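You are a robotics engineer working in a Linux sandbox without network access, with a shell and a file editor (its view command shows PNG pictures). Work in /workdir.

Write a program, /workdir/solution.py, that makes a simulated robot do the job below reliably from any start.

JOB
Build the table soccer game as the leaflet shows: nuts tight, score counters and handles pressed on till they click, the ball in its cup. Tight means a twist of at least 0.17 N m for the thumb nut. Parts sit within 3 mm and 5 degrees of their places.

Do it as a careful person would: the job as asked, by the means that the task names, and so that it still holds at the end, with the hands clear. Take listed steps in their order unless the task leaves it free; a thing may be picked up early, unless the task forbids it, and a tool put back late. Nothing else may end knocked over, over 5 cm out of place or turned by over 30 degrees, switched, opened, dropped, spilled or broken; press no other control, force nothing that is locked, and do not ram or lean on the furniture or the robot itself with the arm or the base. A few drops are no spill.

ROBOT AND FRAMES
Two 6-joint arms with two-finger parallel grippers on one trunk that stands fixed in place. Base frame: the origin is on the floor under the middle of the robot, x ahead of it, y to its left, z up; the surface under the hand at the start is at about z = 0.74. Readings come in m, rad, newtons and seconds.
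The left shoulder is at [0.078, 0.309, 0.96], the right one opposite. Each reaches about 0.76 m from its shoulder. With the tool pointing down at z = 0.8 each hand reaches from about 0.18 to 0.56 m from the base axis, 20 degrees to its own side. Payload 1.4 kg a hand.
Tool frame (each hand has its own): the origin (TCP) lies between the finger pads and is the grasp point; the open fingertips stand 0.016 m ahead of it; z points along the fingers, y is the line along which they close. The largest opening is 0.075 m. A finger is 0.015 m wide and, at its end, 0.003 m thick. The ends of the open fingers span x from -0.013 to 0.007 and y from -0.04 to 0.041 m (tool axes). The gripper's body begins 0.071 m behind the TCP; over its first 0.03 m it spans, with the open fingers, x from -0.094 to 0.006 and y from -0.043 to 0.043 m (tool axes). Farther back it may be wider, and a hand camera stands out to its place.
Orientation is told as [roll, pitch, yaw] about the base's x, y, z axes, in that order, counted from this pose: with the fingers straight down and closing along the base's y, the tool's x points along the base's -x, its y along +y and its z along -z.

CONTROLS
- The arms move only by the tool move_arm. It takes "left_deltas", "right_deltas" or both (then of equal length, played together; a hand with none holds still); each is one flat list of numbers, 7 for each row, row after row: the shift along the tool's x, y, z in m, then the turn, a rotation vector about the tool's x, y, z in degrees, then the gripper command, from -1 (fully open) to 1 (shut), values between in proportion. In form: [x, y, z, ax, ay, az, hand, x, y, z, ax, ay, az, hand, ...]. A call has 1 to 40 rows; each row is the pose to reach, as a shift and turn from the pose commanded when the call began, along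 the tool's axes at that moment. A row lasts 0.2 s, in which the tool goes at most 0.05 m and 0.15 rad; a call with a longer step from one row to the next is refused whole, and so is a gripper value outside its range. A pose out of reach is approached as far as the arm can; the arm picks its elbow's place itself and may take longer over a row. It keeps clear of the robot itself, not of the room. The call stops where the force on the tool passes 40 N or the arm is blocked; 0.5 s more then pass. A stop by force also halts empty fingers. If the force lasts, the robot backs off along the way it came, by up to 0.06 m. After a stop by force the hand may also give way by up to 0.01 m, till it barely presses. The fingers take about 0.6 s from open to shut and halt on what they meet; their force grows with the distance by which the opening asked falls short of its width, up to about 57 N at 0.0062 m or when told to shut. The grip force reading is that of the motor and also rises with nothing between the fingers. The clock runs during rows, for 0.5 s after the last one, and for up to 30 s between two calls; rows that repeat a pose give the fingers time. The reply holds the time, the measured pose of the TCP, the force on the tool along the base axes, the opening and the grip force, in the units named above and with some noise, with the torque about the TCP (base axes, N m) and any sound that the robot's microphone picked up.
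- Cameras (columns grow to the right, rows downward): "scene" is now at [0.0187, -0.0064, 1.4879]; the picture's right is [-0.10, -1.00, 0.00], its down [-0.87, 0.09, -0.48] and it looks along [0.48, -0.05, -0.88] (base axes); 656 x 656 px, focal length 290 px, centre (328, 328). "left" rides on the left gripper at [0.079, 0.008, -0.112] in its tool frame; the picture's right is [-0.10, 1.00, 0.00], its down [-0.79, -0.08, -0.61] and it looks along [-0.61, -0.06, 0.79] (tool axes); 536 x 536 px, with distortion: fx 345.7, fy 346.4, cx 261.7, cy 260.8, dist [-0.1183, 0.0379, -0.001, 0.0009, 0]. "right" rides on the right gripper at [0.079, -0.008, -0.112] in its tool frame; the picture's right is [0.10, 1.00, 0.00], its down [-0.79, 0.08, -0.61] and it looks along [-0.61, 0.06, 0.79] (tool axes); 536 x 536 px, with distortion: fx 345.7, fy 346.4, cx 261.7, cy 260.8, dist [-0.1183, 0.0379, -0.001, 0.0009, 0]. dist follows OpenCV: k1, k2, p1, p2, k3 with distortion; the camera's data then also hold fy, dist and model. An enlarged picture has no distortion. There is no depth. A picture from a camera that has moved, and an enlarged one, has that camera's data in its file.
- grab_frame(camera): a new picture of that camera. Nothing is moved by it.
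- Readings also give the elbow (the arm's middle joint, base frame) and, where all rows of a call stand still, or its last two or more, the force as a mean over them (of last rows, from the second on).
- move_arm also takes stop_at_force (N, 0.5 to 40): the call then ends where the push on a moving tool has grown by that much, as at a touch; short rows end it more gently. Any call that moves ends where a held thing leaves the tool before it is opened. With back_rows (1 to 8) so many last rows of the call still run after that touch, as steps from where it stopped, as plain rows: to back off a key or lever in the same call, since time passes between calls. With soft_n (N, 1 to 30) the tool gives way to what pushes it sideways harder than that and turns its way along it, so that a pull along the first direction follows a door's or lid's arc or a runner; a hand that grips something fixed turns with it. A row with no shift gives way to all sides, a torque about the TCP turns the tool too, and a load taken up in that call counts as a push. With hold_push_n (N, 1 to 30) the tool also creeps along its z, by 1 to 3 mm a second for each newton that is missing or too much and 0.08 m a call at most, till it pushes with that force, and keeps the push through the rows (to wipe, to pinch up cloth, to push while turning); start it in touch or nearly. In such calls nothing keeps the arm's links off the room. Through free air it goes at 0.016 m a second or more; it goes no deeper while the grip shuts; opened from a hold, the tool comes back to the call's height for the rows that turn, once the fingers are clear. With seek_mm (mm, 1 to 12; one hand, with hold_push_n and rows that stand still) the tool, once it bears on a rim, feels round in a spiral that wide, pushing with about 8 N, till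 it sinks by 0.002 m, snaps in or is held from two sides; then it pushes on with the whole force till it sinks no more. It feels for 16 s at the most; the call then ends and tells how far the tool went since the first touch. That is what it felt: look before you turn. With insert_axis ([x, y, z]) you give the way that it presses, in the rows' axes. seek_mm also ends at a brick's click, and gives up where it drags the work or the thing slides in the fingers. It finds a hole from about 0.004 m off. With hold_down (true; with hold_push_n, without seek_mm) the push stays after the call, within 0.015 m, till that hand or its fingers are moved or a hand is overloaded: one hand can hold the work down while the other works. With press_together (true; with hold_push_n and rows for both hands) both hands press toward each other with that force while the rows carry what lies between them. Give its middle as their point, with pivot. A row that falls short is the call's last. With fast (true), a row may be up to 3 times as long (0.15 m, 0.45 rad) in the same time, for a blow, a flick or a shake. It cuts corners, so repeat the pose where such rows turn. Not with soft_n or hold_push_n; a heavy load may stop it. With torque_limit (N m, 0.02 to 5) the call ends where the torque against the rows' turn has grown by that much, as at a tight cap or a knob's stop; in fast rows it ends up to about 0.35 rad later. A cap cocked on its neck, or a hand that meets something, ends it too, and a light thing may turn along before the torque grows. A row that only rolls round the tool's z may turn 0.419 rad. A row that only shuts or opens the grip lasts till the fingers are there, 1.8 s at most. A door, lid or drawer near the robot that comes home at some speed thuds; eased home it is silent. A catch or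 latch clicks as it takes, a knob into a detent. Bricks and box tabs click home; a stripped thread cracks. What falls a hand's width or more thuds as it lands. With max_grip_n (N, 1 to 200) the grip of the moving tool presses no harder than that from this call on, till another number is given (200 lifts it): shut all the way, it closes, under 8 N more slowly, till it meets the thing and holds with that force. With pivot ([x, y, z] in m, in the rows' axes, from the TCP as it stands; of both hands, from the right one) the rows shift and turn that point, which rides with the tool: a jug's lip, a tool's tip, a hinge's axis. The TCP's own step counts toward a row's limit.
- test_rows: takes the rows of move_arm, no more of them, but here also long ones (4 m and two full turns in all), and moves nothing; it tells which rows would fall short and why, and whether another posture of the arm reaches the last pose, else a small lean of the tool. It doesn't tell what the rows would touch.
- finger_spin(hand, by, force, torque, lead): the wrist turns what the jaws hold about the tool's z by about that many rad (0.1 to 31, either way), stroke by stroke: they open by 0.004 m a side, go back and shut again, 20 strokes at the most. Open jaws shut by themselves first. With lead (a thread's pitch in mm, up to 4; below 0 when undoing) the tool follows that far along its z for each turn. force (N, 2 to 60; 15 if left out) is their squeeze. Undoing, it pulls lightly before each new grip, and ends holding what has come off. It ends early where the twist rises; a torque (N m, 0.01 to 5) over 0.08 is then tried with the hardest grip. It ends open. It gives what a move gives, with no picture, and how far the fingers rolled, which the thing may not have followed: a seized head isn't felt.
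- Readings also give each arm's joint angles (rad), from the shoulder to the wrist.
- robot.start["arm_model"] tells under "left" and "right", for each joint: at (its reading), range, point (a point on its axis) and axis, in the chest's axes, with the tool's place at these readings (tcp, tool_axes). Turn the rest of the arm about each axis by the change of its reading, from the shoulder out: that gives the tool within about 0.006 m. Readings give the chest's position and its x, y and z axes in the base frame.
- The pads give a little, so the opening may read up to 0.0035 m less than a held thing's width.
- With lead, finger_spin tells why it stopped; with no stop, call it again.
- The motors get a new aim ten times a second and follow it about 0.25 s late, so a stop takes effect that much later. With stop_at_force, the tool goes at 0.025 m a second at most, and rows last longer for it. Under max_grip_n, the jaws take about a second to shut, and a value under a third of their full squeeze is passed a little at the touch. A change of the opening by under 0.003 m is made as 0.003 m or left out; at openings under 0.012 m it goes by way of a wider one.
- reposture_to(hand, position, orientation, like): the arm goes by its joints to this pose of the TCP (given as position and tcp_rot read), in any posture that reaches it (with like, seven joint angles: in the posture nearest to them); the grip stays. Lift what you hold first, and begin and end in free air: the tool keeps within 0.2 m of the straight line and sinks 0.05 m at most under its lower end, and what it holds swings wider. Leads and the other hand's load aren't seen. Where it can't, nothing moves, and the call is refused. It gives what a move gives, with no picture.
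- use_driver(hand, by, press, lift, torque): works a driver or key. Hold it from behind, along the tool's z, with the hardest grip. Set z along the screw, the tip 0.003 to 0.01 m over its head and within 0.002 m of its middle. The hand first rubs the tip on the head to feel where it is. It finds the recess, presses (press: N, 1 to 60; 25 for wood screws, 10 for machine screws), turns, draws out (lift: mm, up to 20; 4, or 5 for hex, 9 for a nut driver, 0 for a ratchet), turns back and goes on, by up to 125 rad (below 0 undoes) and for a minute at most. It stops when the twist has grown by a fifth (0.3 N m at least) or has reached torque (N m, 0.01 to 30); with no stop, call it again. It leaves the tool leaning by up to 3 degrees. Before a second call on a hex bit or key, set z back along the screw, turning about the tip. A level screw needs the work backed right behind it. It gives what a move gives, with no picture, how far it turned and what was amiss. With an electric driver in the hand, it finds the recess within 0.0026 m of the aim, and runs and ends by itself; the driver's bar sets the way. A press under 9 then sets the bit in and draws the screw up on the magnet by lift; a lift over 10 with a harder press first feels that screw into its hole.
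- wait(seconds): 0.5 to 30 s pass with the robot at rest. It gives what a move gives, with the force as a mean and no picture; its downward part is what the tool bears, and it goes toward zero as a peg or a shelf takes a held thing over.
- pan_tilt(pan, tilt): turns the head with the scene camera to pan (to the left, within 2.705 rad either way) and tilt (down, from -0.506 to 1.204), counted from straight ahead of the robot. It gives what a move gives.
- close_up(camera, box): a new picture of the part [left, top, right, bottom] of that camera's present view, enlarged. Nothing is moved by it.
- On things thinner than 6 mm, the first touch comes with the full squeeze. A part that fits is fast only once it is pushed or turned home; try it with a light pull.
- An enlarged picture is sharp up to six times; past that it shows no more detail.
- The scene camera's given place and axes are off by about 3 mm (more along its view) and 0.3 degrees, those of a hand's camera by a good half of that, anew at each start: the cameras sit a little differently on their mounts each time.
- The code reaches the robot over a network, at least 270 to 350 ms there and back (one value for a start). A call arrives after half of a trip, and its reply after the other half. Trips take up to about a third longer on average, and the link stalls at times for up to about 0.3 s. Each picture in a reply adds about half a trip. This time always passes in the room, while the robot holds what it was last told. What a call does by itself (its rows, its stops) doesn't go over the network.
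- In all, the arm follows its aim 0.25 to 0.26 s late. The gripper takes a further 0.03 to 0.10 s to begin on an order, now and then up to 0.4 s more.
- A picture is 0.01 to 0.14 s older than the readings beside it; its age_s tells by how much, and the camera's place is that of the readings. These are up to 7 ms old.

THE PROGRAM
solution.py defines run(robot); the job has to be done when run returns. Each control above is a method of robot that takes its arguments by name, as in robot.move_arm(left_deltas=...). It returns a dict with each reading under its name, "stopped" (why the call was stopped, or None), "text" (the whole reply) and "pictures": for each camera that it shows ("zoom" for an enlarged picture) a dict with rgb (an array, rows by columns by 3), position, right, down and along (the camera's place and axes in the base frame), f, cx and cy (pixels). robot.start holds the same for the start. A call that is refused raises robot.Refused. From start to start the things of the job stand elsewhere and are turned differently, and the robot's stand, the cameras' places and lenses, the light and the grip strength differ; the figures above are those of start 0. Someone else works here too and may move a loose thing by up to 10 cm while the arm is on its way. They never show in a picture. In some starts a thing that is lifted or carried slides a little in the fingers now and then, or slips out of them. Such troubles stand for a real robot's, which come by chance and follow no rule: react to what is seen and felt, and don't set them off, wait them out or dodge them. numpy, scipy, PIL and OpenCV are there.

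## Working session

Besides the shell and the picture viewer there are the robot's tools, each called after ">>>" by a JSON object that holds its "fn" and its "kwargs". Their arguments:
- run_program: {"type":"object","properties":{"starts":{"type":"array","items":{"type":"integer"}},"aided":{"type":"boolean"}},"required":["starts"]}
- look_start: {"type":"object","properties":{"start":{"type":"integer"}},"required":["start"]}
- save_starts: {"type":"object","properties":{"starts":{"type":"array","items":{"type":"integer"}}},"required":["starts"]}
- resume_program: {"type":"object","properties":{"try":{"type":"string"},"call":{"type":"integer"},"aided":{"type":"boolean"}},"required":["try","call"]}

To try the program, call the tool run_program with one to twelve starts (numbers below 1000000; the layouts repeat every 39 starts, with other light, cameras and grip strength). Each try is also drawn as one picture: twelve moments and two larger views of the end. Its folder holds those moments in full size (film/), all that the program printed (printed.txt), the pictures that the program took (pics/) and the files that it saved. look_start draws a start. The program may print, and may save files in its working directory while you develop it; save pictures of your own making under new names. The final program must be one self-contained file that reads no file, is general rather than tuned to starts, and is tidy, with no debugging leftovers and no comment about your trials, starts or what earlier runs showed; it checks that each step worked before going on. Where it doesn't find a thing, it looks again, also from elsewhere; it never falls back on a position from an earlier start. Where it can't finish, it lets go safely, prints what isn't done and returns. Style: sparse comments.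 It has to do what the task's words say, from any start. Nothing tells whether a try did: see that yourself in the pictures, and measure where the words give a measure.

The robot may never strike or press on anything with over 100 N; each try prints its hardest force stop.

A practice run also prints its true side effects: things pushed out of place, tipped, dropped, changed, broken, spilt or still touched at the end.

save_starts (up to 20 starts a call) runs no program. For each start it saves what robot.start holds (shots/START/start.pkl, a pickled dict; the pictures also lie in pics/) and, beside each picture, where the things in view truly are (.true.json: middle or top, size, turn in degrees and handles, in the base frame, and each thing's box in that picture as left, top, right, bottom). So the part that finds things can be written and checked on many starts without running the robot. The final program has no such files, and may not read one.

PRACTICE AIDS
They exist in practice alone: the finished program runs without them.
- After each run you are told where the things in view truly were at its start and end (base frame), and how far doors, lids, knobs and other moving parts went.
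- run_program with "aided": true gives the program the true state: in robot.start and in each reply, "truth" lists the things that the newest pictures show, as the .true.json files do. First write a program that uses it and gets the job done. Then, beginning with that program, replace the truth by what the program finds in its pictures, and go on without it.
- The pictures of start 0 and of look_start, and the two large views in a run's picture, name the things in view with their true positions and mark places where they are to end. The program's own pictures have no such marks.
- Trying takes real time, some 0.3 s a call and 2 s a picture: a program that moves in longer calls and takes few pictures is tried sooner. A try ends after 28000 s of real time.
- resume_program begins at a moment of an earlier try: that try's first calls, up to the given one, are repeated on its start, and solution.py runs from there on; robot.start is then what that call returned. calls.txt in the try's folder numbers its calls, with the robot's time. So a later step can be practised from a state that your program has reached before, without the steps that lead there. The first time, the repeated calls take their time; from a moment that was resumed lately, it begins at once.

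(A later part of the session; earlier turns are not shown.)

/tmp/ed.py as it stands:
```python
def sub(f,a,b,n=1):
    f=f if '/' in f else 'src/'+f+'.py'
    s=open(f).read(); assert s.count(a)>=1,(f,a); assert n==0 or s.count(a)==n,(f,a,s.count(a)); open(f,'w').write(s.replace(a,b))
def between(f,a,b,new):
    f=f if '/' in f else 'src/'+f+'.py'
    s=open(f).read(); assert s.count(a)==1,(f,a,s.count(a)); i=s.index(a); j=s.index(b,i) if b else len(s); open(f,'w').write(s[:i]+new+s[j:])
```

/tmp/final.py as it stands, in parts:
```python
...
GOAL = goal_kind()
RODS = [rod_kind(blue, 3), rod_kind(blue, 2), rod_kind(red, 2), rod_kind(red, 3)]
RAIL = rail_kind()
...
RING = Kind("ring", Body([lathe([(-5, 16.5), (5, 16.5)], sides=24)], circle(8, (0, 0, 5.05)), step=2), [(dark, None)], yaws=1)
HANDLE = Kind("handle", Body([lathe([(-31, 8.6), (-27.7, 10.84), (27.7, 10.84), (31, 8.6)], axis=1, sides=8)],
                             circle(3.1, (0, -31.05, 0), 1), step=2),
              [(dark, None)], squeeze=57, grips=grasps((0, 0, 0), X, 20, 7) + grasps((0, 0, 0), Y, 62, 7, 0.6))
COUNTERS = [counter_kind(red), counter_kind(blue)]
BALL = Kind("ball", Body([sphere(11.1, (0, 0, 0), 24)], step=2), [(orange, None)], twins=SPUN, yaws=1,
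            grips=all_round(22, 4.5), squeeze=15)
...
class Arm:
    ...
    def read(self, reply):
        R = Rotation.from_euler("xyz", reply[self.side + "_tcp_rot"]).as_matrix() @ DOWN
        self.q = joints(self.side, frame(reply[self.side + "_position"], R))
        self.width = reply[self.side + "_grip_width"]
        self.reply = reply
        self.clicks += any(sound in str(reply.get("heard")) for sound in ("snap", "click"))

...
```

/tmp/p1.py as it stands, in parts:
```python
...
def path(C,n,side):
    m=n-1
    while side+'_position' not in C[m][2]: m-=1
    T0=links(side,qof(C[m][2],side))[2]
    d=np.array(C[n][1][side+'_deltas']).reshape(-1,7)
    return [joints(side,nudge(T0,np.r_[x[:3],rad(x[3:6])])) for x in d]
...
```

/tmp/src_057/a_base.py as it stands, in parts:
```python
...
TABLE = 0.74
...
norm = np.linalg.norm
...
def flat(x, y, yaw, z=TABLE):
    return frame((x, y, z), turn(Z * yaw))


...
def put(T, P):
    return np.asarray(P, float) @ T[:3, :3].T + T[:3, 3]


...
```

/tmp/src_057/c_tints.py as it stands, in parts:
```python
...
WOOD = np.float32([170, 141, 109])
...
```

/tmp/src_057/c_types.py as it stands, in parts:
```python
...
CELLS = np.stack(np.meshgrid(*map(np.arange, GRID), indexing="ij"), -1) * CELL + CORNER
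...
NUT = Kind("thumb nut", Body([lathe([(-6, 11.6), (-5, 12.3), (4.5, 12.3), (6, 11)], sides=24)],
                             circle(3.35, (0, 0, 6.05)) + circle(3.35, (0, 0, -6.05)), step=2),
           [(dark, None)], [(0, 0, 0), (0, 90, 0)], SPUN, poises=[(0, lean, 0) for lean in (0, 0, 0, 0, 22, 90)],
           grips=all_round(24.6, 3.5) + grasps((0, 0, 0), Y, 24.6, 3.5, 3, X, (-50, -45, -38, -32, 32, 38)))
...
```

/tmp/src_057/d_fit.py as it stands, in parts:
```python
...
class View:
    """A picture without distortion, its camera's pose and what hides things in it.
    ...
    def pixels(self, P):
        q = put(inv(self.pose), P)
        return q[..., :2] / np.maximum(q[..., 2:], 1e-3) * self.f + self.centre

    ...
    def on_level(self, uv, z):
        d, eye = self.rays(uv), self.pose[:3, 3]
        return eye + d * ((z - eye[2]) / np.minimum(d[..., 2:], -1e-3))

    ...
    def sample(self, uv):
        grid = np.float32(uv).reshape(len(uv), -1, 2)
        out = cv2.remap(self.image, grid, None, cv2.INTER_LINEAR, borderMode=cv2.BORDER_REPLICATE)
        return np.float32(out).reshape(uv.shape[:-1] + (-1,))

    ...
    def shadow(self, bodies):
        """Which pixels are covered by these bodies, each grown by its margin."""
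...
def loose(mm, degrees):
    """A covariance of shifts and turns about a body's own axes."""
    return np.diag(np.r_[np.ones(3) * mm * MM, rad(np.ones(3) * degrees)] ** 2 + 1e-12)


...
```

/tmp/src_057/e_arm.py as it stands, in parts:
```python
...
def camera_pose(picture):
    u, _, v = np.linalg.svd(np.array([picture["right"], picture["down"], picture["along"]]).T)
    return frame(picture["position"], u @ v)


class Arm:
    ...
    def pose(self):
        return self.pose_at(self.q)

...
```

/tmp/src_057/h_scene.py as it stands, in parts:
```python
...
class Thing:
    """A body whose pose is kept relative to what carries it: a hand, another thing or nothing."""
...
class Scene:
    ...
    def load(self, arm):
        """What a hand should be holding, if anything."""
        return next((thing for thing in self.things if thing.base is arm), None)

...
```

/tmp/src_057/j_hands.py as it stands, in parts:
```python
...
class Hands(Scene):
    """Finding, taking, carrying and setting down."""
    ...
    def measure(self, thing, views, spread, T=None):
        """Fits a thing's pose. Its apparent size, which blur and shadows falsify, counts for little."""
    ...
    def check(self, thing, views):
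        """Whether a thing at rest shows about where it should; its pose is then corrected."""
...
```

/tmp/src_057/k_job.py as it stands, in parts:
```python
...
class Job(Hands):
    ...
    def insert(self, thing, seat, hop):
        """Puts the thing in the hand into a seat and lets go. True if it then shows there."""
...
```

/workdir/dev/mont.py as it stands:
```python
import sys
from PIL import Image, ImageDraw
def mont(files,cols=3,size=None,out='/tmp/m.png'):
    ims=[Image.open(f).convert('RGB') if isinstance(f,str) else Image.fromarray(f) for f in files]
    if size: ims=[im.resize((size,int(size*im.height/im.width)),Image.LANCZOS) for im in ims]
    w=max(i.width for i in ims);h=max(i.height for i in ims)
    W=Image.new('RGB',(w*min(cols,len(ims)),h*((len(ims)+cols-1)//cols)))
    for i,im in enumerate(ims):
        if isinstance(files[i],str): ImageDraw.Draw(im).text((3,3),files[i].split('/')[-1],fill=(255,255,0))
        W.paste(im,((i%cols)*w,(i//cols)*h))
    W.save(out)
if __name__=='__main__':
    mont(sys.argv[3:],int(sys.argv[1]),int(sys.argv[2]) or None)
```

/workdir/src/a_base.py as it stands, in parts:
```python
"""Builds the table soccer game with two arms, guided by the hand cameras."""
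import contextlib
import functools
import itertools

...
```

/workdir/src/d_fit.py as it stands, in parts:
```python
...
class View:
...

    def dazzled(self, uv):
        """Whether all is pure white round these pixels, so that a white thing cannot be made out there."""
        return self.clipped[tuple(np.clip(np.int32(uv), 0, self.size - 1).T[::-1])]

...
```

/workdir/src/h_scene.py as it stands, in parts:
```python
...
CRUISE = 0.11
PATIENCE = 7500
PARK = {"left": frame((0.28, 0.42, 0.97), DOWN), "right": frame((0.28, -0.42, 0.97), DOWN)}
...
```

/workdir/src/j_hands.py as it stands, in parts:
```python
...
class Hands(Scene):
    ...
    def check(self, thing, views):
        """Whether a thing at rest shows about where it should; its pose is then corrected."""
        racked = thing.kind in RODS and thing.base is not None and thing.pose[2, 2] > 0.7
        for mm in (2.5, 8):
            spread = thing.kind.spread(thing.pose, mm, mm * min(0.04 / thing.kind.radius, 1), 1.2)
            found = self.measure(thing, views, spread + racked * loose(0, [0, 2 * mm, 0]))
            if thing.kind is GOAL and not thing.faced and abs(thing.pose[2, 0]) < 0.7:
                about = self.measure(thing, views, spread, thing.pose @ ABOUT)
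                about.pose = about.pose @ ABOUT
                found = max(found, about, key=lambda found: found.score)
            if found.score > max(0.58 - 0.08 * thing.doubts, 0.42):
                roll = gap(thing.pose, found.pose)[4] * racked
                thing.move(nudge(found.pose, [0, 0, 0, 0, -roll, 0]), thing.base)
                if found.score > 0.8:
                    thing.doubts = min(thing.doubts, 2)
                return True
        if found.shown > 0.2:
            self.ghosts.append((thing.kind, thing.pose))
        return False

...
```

View /tmp/a.png

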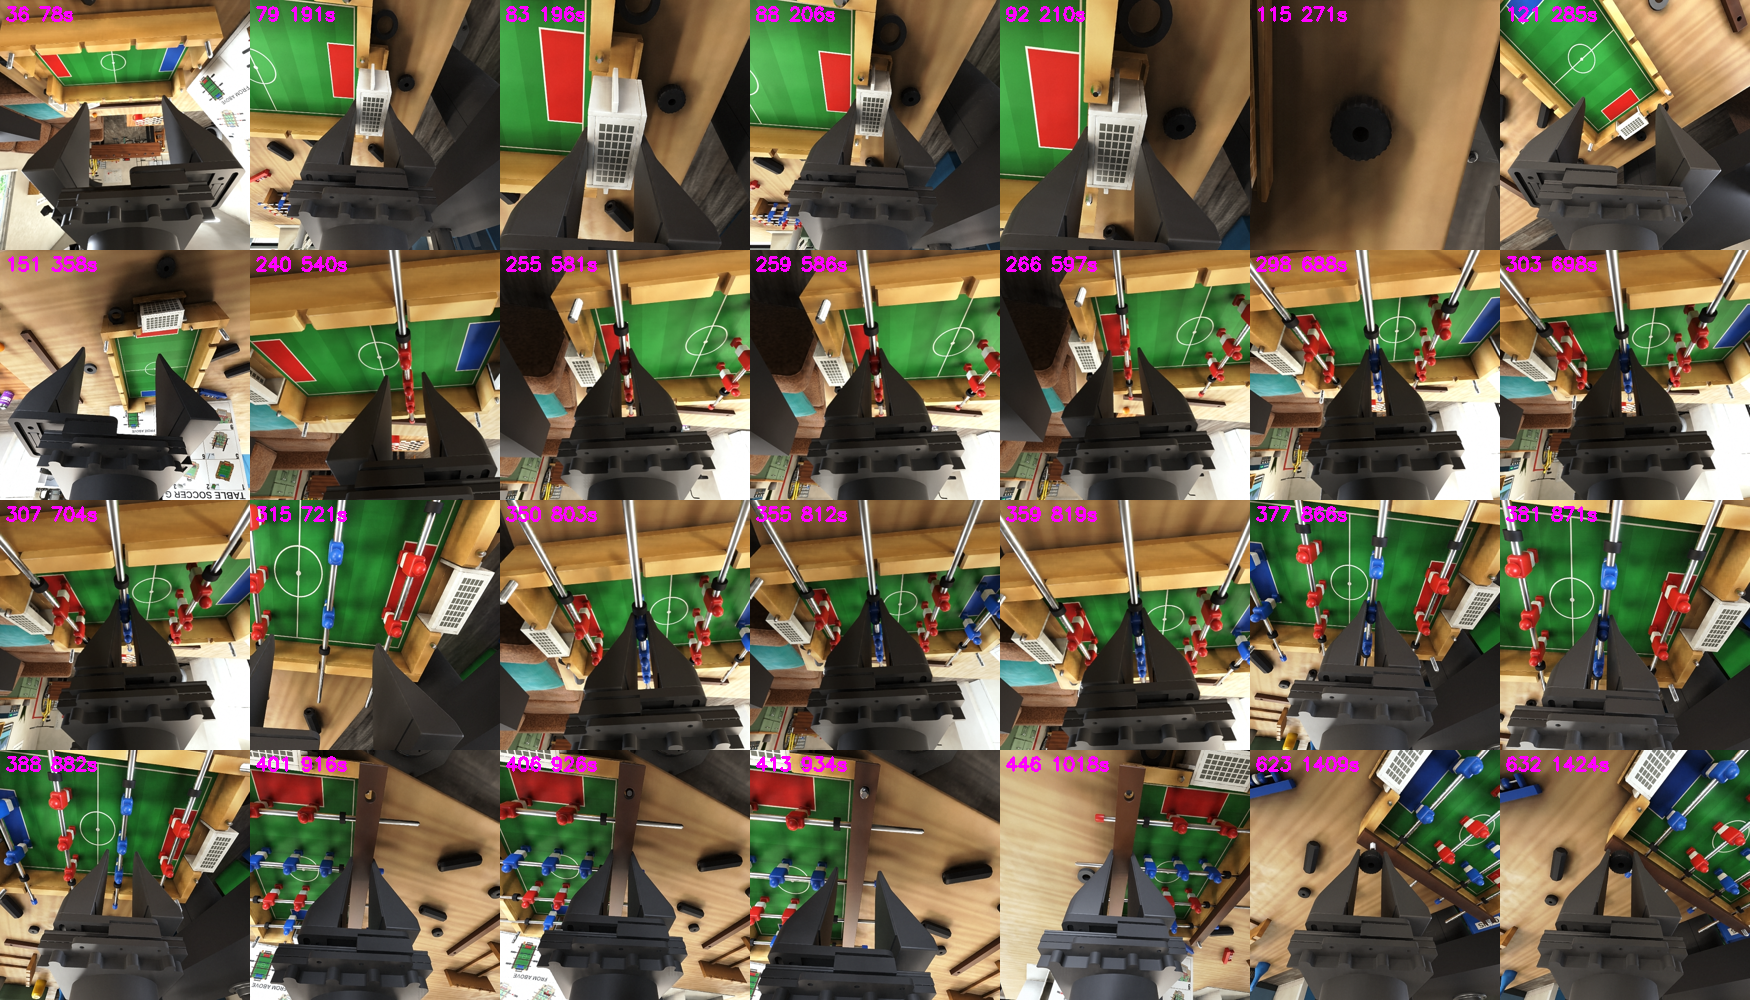

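```bash
cd /workdir/dev; cat > /tmp/g6.py <<'E'
import sys,glob,json,os,numpy as np,cv2
from PIL import Image
d='/workdir/runs/057_start%s/'%sys.argv[1]; lo,hi,k,W=map(int,sys.argv[2:6])
fs=sorted(glob.glob(d+'pics/*_zoom.png'),key=lambda f:int(os.path.basename(f).split('_')[0]))
T=[l.split()[:2] for l in open(d+'calls.txt') if 'close_up' in l]
S=[(f,c,t) for f,(c,t) in zip(fs,T) if lo<=float(t)<=hi]
if len(sys.argv)>7: S=[s for s in S if json.load(open(s[0][:-4]+'.json'))['f']>float(sys.argv[7])]
print(len(S)); S=S[::max(1,-(-len(S)//k))]; n=1750//W
A=[cv2.putText(np.array(Image.open(f).convert('RGB').resize((W,W))),'%s %.0fs'%(c,float(t)),(5,20),0,.6,(255,0,255),2) for f,c,t in S]
while len(A)%n: A.append(A[0]*0)
cv2.imwrite(sys.argv[6],np.vstack([np.hstack(A[i:i+n]) for i in range(0,len(A),n)])[...,::-1])
E
python3 /tmp/g6.py 32 215 400 30 290 /tmp/a.png; python3 /tmp/g6.py 34 1300 5200 63 194 /tmp/b.png 900; awk '$2>255 && $2<365' ../runs/057_start32/calls.txt | tr '\n' ';' | cut -c1-1500
```

```text
26
31
110 255.2 s move_arm;111 256.5 s move_arm;112 257.8 s move_arm;113 259.6 s move_arm;114 270.4 s move_arm;115 270.7 s close_up;116 274.9 s move_arm;117 275.2 s close_up;118 280.0 s move_arm;119 280.3 s close_up;120 284.4 s move_arm;121 284.8 s close_up;122 287.8 s move_arm;123 288.2 s close_up;124 292.9 s move_arm;125 293.2 s close_up;126 296.9 s move_arm;127 297.3 s close_up;128 303.9 s move_arm;129 304.3 s close_up;130 308.9 s move_arm;131 309.2 s close_up;132 312.7 s move_arm;133 313.1 s close_up;134 319.1 s move_arm;135 319.5 s close_up;136 322.9 s move_arm;137 323.2 s close_up;138 326.9 s move_arm;139 327.3 s close_up;140 329.7 s move_arm;141 330.1 s close_up;142 333.7 s move_arm;143 334.1 s close_up;144 338.3 s move_arm;145 338.6 s close_up;146 346.1 s move_arm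;147 346.4 s close_up;148 353.4 s move_arm;149 353.8 s close_up;150 357.9 s move_arm;151 358.3 s close_up;152 361.8 s move_arm;153 362.1 s close_up;
```

View /tmp/a.png

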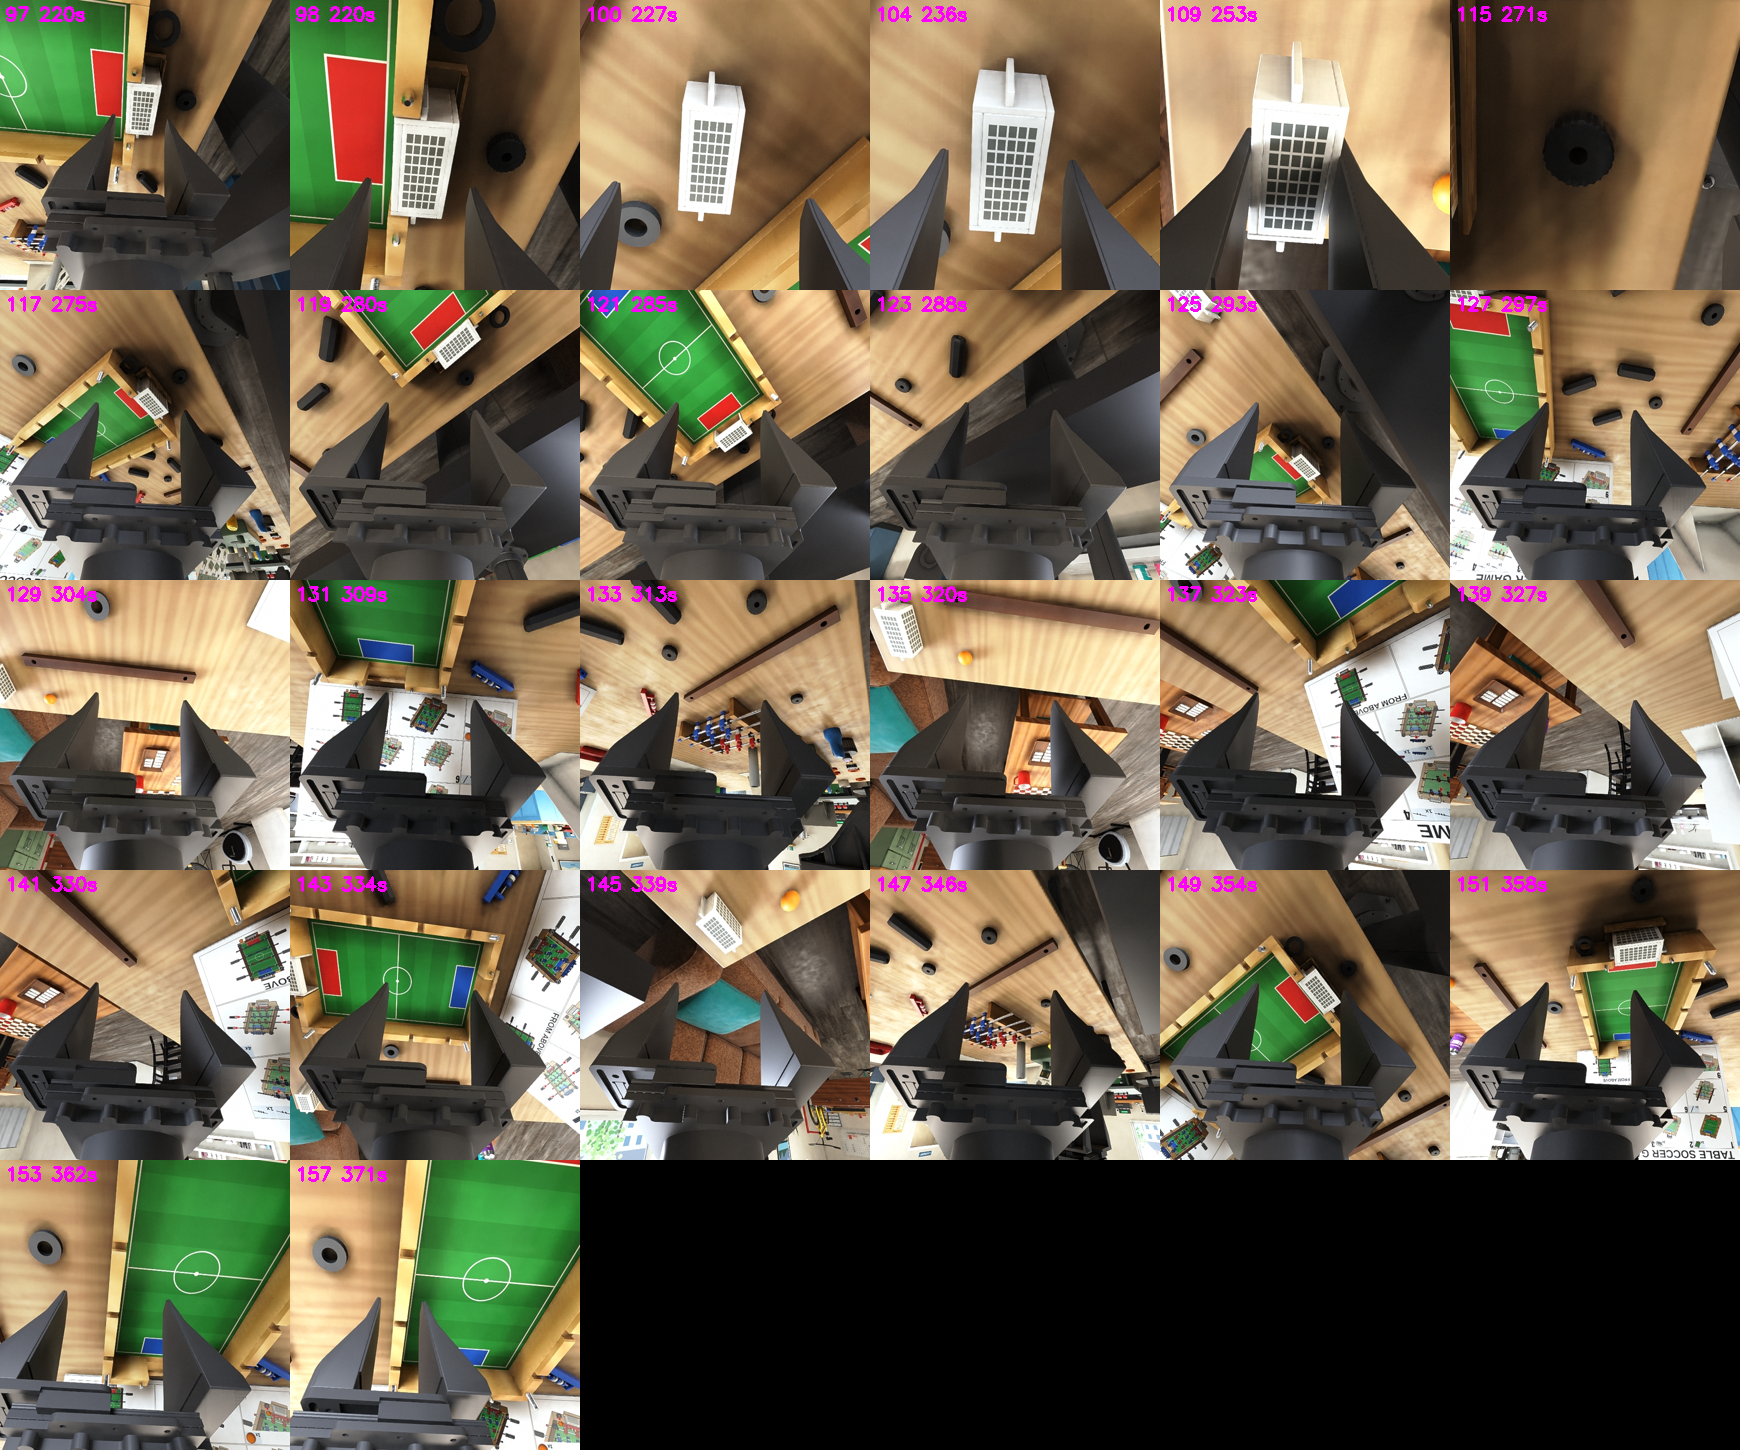

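View /tmp/b.png

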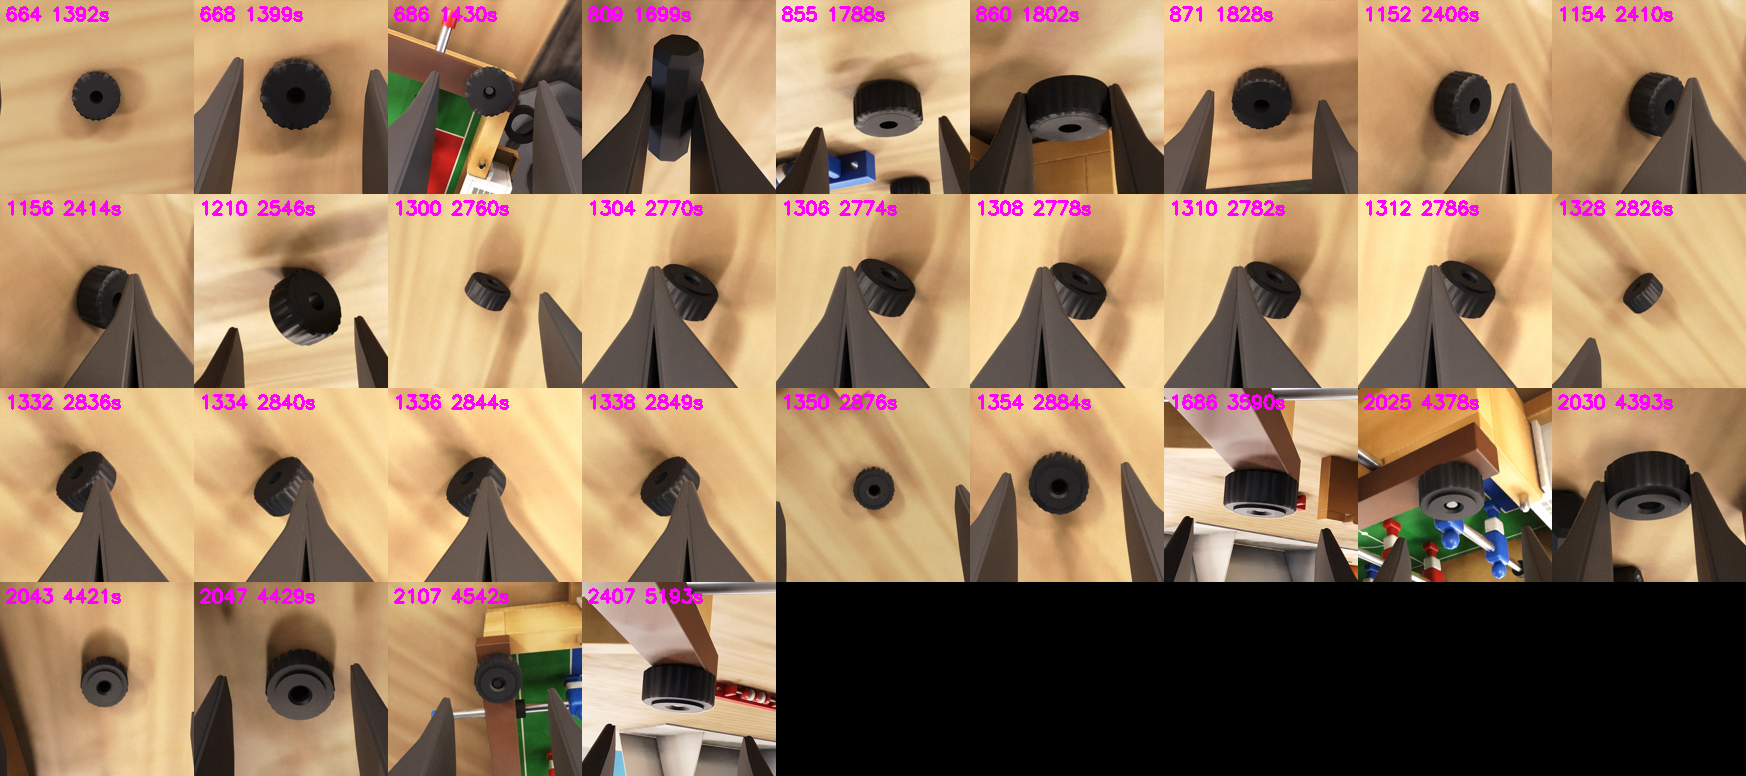

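```bash
cd /workdir; cat > /tmp/e2.py <<'E'
import sys; sys.path.insert(0,'/tmp')
from ed import *
sub('a_base','import contextlib\n','import contextlib\nimport copy\n')
sub('d_fit','''    def dazzled(self, uv):
''','''    def brightened(self, P):
        """This view, exposed for the table at these points where that lies in shadow."""
        view, ground = copy.copy(self), np.percentile(self.sample(self.pixels(P)), 40, axis=0)
        view.image = np.uint8(np.clip(self.image * np.clip(WOOD / (ground + 1), 1, 5), 0, 255))
        return view

    def dazzled(self, uv):
''')
sub('j_hands','''        for mm in (2.5, 8):
            spread = thing.kind.spread(thing.pose, mm, mm * min(0.04 / thing.kind.radius, 1), 1.2)
            found = self.measure(thing, views, spread + racked * loose(0, [0, 2 * mm, 0]))
''','''        tries = [(2.5, views), (8, views)]
        if thing.kind.tint is dark and thing.base is None:
            tries.append((8, [view.brightened(put(thing.pose, 1.6 * thing.body.p)) for view in views]))
        for mm, views in tries:
            spread = thing.kind.spread(thing.pose, mm, mm * min(0.04 / thing.kind.radius, 1), 1.2)
            found = self.measure(thing, views, spread + racked * loose(0, [0, 2 * mm, 0]))
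''')
sub('h_scene','PATIENCE = 7500','PATIENCE = 10500')
E
python3 /tmp/e2.py; cd dev; cat > /tmp/g7.py <<'E'
import sys; sys.path.insert(0,'/workdir/dev')
from env import *
d='/workdir/runs/057_start32/'
fs=sorted(glob.glob(d+'pics/*_zoom.png'),key=lambda f:int(os.path.basename(f).split('_')[0]))
T=[int(l.split()[0]) for l in open(d+'calls.txt') if 'close_up' in l]
f=fs[T.index(115)]; j=json.load(open(f[:-4]+'.json')); j['rgb']=np.array(Image.open(f).convert('RGB'))
v=View(j,camera_pose(j),[],[],CELLS[...,0]>.15,WOOD)
p=v.on_level(np.array([127,152])/290*v.size[0],TABLE+.009); print(p, norm(p-v.pose[:3,3]))
H=Hands.__new__(Hands); H.ghosts=[]; H.arms=()
for name,off in (('true',(0,0)),('3mm',(.002,-.002)),('6mm',(-.004,.004)),('empty shadow',(0,.03)),('empty shadow',(.003,-.028))):
    t=Thing(NUT,flat(p[0]+off[0],p[1]+off[1],0)@NUT.rests[0]); H.things=[t]
    print(name,H.check(t,[v]),(t.pose[:2,3]-p[:2])*1000)
t=Thing(NUT,flat(*p[:2],0)@NUT.rests[0]); b=v.brightened(put(t.pose,1.6*t.body.p))
cv2.imwrite('/tmp/a.png',np.hstack([v.image,b.image])[...,::-1])
E
OMP_NUM_THREADS=1 python3 /tmp/g7.py
```

```text
[ 0.26 -0.12  0.75] 0.20223712181604628
  fit thumb nut [-0.55 -0.29  0.13  0.28 -0.25 -0.  ] 0.57 = 0.32 1 24
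  fit thumb nut [-0.54 -0.29  0.15  0.32 -0.27 -0.  ] 0.57 = 0.32 1 24
  fit thumb nut [-0.52 -0.26  0.14  0.4  -0.52 -0.  ] 0.79 = 0.62 1 46
true True [-0.52 -0.26]
  fit thumb nut [-2.52  1.61  0.31  0.31 -0.27 -0.  ] 0.57 = 0.33 1 24
  fit thumb nut [-2.51  1.68  0.17  0.31 -0.26 -0.  ] 0.57 = 0.33 1 24
  fit thumb nut [-2.51  1.74  0.15  0.42 -0.34 -0.  ] 0.77 = 0.6 1 44
3mm True [-0.51 -0.26]
  fit thumb nut [ 3.4  -3.97 -0.32  0.33 -0.26 -0.  ] 0.57 = 0.32 1 24
  fit thumb nut [ 3.4  -4.21  0.11  0.3  -0.27 -0.  ] 0.57 = 0.32 1 24
  fit thumb nut [ 3.5  -3.68 -0.04  0.26 -0.15 -0.  ] 0.74 = 0.54 1 40
6mm True [-0.5   0.32]
  fit thumb nut [ 0.03  0.45  0.06 -0.    0.   -0.  ] 0.01 = 0.0 0.03 0
  fit thumb nut [-2.02  0.03 -0.    0.   -0.    0.  ] 0.01 = 0.0 0.03 0
  fit thumb nut [-5.27  1.4  -0.06  0.   -0.   -0.  ] 0.03 = 0.02 0.03 2
empty shadow False [ 0. 30.]
  fit thumb nut [0.28 0.13 0.01 0.   0.   0.  ] 0.01 = 0.0 0.04 0
  fit thumb nut [ 0.17 -0.28 -0.   -0.    0.   -0.  ] 0.0 = 0.0 0.04 0
  fit thumb nut [ 0.36 -0.45  0.02  0.    0.02  0.  ] 0.02 = 0.01 0.03 1
empty shadow False [  3. -28.]
```

View /tmp/a.png

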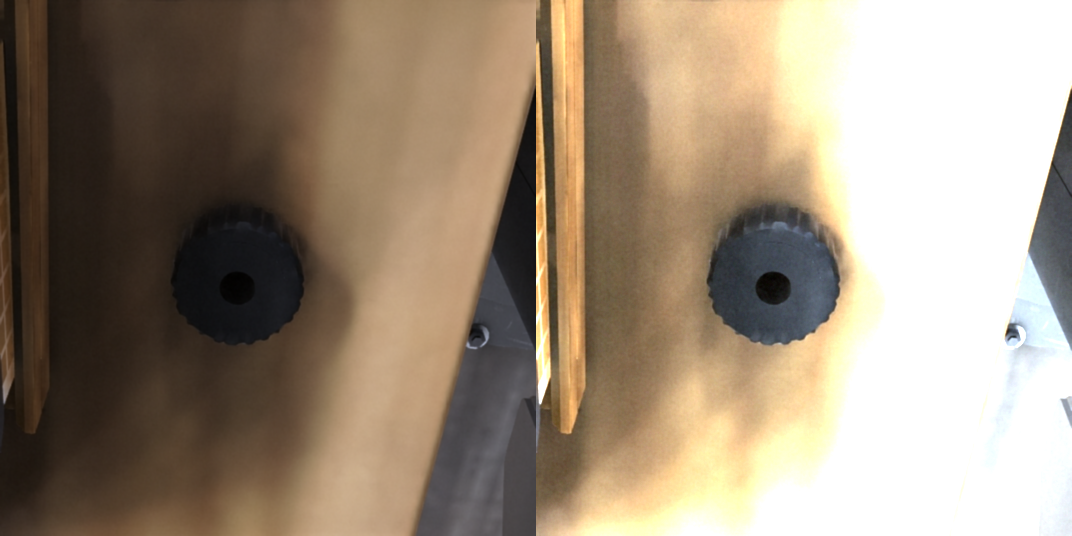

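```bash
cd /workdir; cat >> /tmp/g7.py <<'E'
for k in (HANDLE,RING,GOAL,RAIL,BALL,COUNTERS[0],RODS[0]):
    for x in (0.26,0.9):
        t=Thing(k,flat(x,-.09,0)@k.rests[0]); H.things=[t]; print('KIND',k.name,H.check(t,[v]))
E
(cd dev; OMP_NUM_THREADS=1 python3 /tmp/g7.py 2>&1 | grep -a "KIND\|Error\|Trace" | tr '\n' ';'); echo; python3 dev/final.py; diff /tmp/solution_057.py solution.py; python3 -c "exec(compile(open('/workdir/solution.py').read(),'s','exec'),{})" && echo loads; rm -rf /tmp/src_059; cp -r src /tmp/src_059; ls runs | grep -E "start(71|177|178)$"
```

```text
KIND handle False;KIND handle False;KIND ring False;KIND ring False;KIND goal False;KIND goal False;KIND side rail False;KIND side rail False;KIND ball False;KIND ball False;KIND red score counter False;KIND red score counter False;KIND blue attack rod False;KIND blue attack rod False;
2651 lines, longest 151
2a3
> import copy
586a588,593
>     def brightened(self, P):
>         """This view, exposed for the table at these points where that lies in shadow."""
>         view, ground = copy.copy(self), np.percentile(self.sample(self.pixels(P)), 40, axis=0)
>         view.image = np.uint8(np.clip(self.image * np.clip(WOOD / (ground + 1), 1, 5), 0, 255))
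>         return view
> 
1254c1261
< PATIENCE = 7500
---
> PATIENCE = 10500
1842c1849,1852
<         for mm in (2.5, 8):
---
>         tries = [(2.5, views), (8, views)]
>         if thing.kind.tint is dark and thing.base is None:
>             tries.append((8, [view.brightened(put(thing.pose, 1.6 * thing.body.p)) for view in views]))
>         for mm, views in tries:
loads
```

>>> {"fn": "run_program", "kwargs": {"starts": [71,177,178]}}

```text
start 71: the program ran to its end; ended at 2605 s after 1242 calls; force stops 0; side effects: none; picture: runs/059_start71/film.png
truly, at the start (base frame, m): soccer game case middle [0.468, -0.15, 0.781], turned -90.0 degrees; red defense rod middle [0.525, 0.424, 0.776], turned -85.0 degrees; blue attack rod middle [0.527, 0.334, 0.776], turned -92.0 degrees; red attack rod middle [0.524, 0.469, 0.776], turned -92.0 degrees; blue defense rod middle [0.526, 0.379, 0.776], turned -85.0 degrees; goal middle [0.287, -0.306, 0.76], turned 90.0 degrees; side rail middle [0.383, 0.245, 0.746], turned -89.0 degrees; goal middle [0.379, -0.315, 0.76], turned 34.0 degrees; side rail middle [0.481, -0.407, 0.746], turned -89.0 degrees; small ball middle [0.356, -0.488, 0.751], turned 4.0 degrees; rod handle middle [0.283, 0.049, 0.75], turned -146.0 degrees; thumb nut middle [0.26, -0.14, 0.746], turned -157.0 degrees; rod handle middle [0.44, -0.006, 0.75], turned 28.0 degrees; thumb nut middle [0.334, 0.392, 0.746], turned -142.0 degrees; rod handle middle [0.402, 0.089, 0.75], turned 176.0 degrees; thumb nut middle [0.31, 0.168, 0.746], turned -134.0 degrees
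truly, at the end (base frame, m): soccer game case middle [0.428, -0.139, 0.781], turned -118.0 degrees; red defense rod middle [0.347, -0.079, 0.785], turned -28.0 degrees; blue attack rod middle [0.394, -0.134, 0.785], turned -27.0 degrees; red attack rod middle [0.471, -0.132, 0.785], turned -17.0 degrees; blue defense rod middle [0.516, -0.189, 0.785], turned -27.0 degrees; goal middle [0.292, -0.068, 0.774], turned 63.0 degrees; side rail middle [0.47, -0.059, 0.804], turned 62.0 degrees; goal middle [0.566, -0.21, 0.774], turned -116.0 degrees; side rail middle [0.311, -0.335, 0.746], turned -149.0 degrees; small ball middle [0.356, -0.488, 0.751], turned 4.0 degrees; rod handle middle [0.283, 0.049, 0.75], turned -146.0 degrees; thumb nut middle [0.269, -0.383, 0.746], turned 36.0 degrees; rod handle middle [0.259, -0.473, 0.75], turned -179.0 degrees; thumb nut middle [0.334, 0.392, 0.746], turned -142.0 degrees; rod handle middle [0.402, 0.089, 0.75], turned 176.0 degrees; thumb nut middle [0.31, 0.168, 0.746], turned -134.0 degrees
side rail: it did not go in
side rail: it did not go in
side rail: it did not go in
side rail: it did not go in
side rail: it did not go in
side rail: it did not go in
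side rail: it did not go in
side rail: it did not go in
side rail: it did not go in
side rail: it did not go in
Stopped, as the side rail could not be fitted.
Not done: side rail, thumb nut, thumb nut, thumb nut, thumb nut, red score counter, blue score counter, handle of the red defense rod, handle of the red attack rod, handle of the blue attack rod, handle of the blue defense rod, ball

start 177: the program ran to its end; ended at 4581 s after 2086 calls; force stops 0; side effects: none; picture: runs/059_start177/film.png
truly, at the start (base frame, m): soccer game case middle [0.428, -0.169, 0.781], turned -85.0 degrees; red defense rod middle [0.505, 0.41, 0.776], turned -43.0 degrees; blue attack rod middle [0.491, 0.321, 0.776], turned -53.0 degrees; red attack rod middle [0.511, 0.455, 0.776], turned -53.0 degrees; blue defense rod middle [0.498, 0.366, 0.776], turned -43.0 degrees; goal middle [0.475, -0.466, 0.76], turned -74.0 degrees; side rail middle [0.42, 0.25, 0.746], turned -90.0 degrees; goal middle [0.538, -0.335, 0.76], turned 29.0 degrees; side rail middle [0.475, -0.396, 0.746], turned -90.0 degrees; small ball middle [0.417, -0.023, 0.751], turned 138.0 degrees; rod handle middle [0.269, 0.098, 0.75], turned 166.0 degrees; rod handle middle [0.325, 0.106, 0.75], turned -12.0 degrees; thumb nut middle [0.592, 0.146, 0.746], turned 35.0 degrees; rod handle middle [0.407, 0.101, 0.75], turned -169.0 degrees; thumb nut middle [0.59, -0.014, 0.746], turned 142.0 degrees; rod handle middle [0.465, 0.069, 0.75], turned 20.0 degrees
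truly, at the end (base frame, m): soccer game case middle [0.446, -0.04, 0.781], turned -79.0 degrees; red defense rod middle [0.346, -0.045, 0.785], turned 11.0 degrees; blue attack rod middle [0.416, -0.06, 0.785], turned -167.0 degrees; red attack rod middle [0.477, -0.017, 0.785], turned 12.0 degrees; blue defense rod middle [0.547, -0.033, 0.785], turned 11.0 degrees; goal middle [0.296, -0.069, 0.774], turned 101.0 degrees; side rail middle [0.464, -0.127, 0.804], turned 101.0 degrees; goal middle [0.598, -0.009, 0.774], turned -78.0 degrees; side rail middle [0.429, 0.047, 0.804], turned -79.0 degrees; small ball middle [0.3, -0.139, 0.788], turned 138.0 degrees; rod handle middle [0.575, -0.169, 0.794], turned -169.0 degrees; rod handle middle [0.444, -0.197, 0.794], turned 11.0 degrees; rod handle middle [0.45, 0.119, 0.794], turned 12.0 degrees; thumb nut middle [0.335, -0.153, 0.816], turned -25.0 degrees; rod handle middle [0.319, 0.091, 0.794], turned 11.0 degrees; thumb nut middle [0.594, -0.102, 0.816], turned 142.0 degrees
The game is built.

start 178: the program ran to its end; ended at 4973 s after 2237 calls; force stops 0; side effects: none; picture: runs/059_start178/film.png
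truly, at the start (base frame, m): soccer game case middle [0.409, -0.195, 0.781], turned -90.0 degrees; red defense rod middle [0.355, 0.391, 0.776], turned -86.0 degrees; blue attack rod middle [0.351, 0.301, 0.776], turned -94.0 degrees; red attack rod middle [0.357, 0.435, 0.776], turned -94.0 degrees; blue defense rod middle [0.353, 0.346, 0.776], turned -86.0 degrees; goal middle [0.26, -0.367, 0.76], turned 3.0 degrees; side rail middle [0.35, 0.215, 0.746], turned -101.0 degrees; goal middle [0.511, -0.358, 0.76], turned 161.0 degrees; side rail middle [0.345, -0.437, 0.746], turned -84.0 degrees; small ball middle [0.195, -0.318, 0.751], turned 71.0 degrees; rod handle middle [0.234, 0.009, 0.75], turned 156.0 degrees; thumb nut middle [0.381, -0.01, 0.746], turned 125.0 degrees; rod handle middle [0.306, 0.05, 0.75], turned -2.0 degrees; thumb nut middle [0.572, 0.163, 0.746], turned 107.0 degrees; rod handle middle [0.323, -0.045, 0.75], turned -168.0 degrees; thumb nut middle [0.196, -0.095, 0.746], turned 50.0 degrees
truly, at the end (base frame, m): soccer game case middle [0.48, -0.012, 0.781], turned -91.0 degrees; red defense rod middle [0.381, -0.001, 0.785], turned -1.0 degrees; blue attack rod middle [0.447, -0.024, 0.785], turned -1.0 degrees; red attack rod middle [0.515, 0.003, 0.785], turned -1.0 degrees; blue defense rod middle [0.581, -0.018, 0.785], turned -1.0 degrees; goal middle [0.327, -0.009, 0.774], turned 89.0 degrees; side rail middle [0.483, 0.077, 0.804], turned -91.0 degrees; goal middle [0.636, -0.014, 0.774], turned -91.0 degrees; side rail middle [0.481, -0.101, 0.804], turned -91.0 degrees; small ball middle [0.258, -0.523, 0.751], turned 10.0 degrees; rod handle middle [0.394, -0.436, 0.75], turned 75.0 degrees; thumb nut middle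 [0.348, -0.099, 0.816], turned 54.0 degrees; rod handle middle [0.301, -0.374, 0.751], turned -165.0 degrees; thumb nut middle [0.612, -0.103, 0.816], turned 45.0 degrees; rod handle middle [0.242, -0.419, 0.75], turned 0.0 degrees; thumb nut middle [0.614, 0.075, 0.816], turned -152.0 degrees
thumb nut: the thumb nut was dropped
thumb nut: a move was cut short
thumb nut: it cannot be brought to its place
thumb nut: it does not get tight
thumb nut: it cannot be brought to its place
thumb nut: it cannot be brought to its place
thumb nut: it cannot be brought to its place
thumb nut: it cannot be brought to its place
thumb nut: it cannot be brought to its place
thumb nut: it cannot be brought to its place
Stopped, as the thumb nut could not be fitted.
Not done: thumb nut, red score counter, blue score counter, handle of the red defense rod, handle of the red attack rod, handle of the blue attack rod, handle of the blue defense rod, ball
```

```bash
cd /workdir; cmp solution.py runs/059_start177/solution.py && echo "solution.py is the one that ran"; cd dev; python3 /tmp/g6.py 2>/dev/null; sed -i 's/057_start%s/059_start%s/' /tmp/g6.py; python3 /tmp/g6.py 71 1000 2600 18 290 /tmp/a.png; python3 /tmp/g6.py 178 3000 5000 18 290 /tmp/b.png
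```

```text
solution.py is the one that ran
374
218
```

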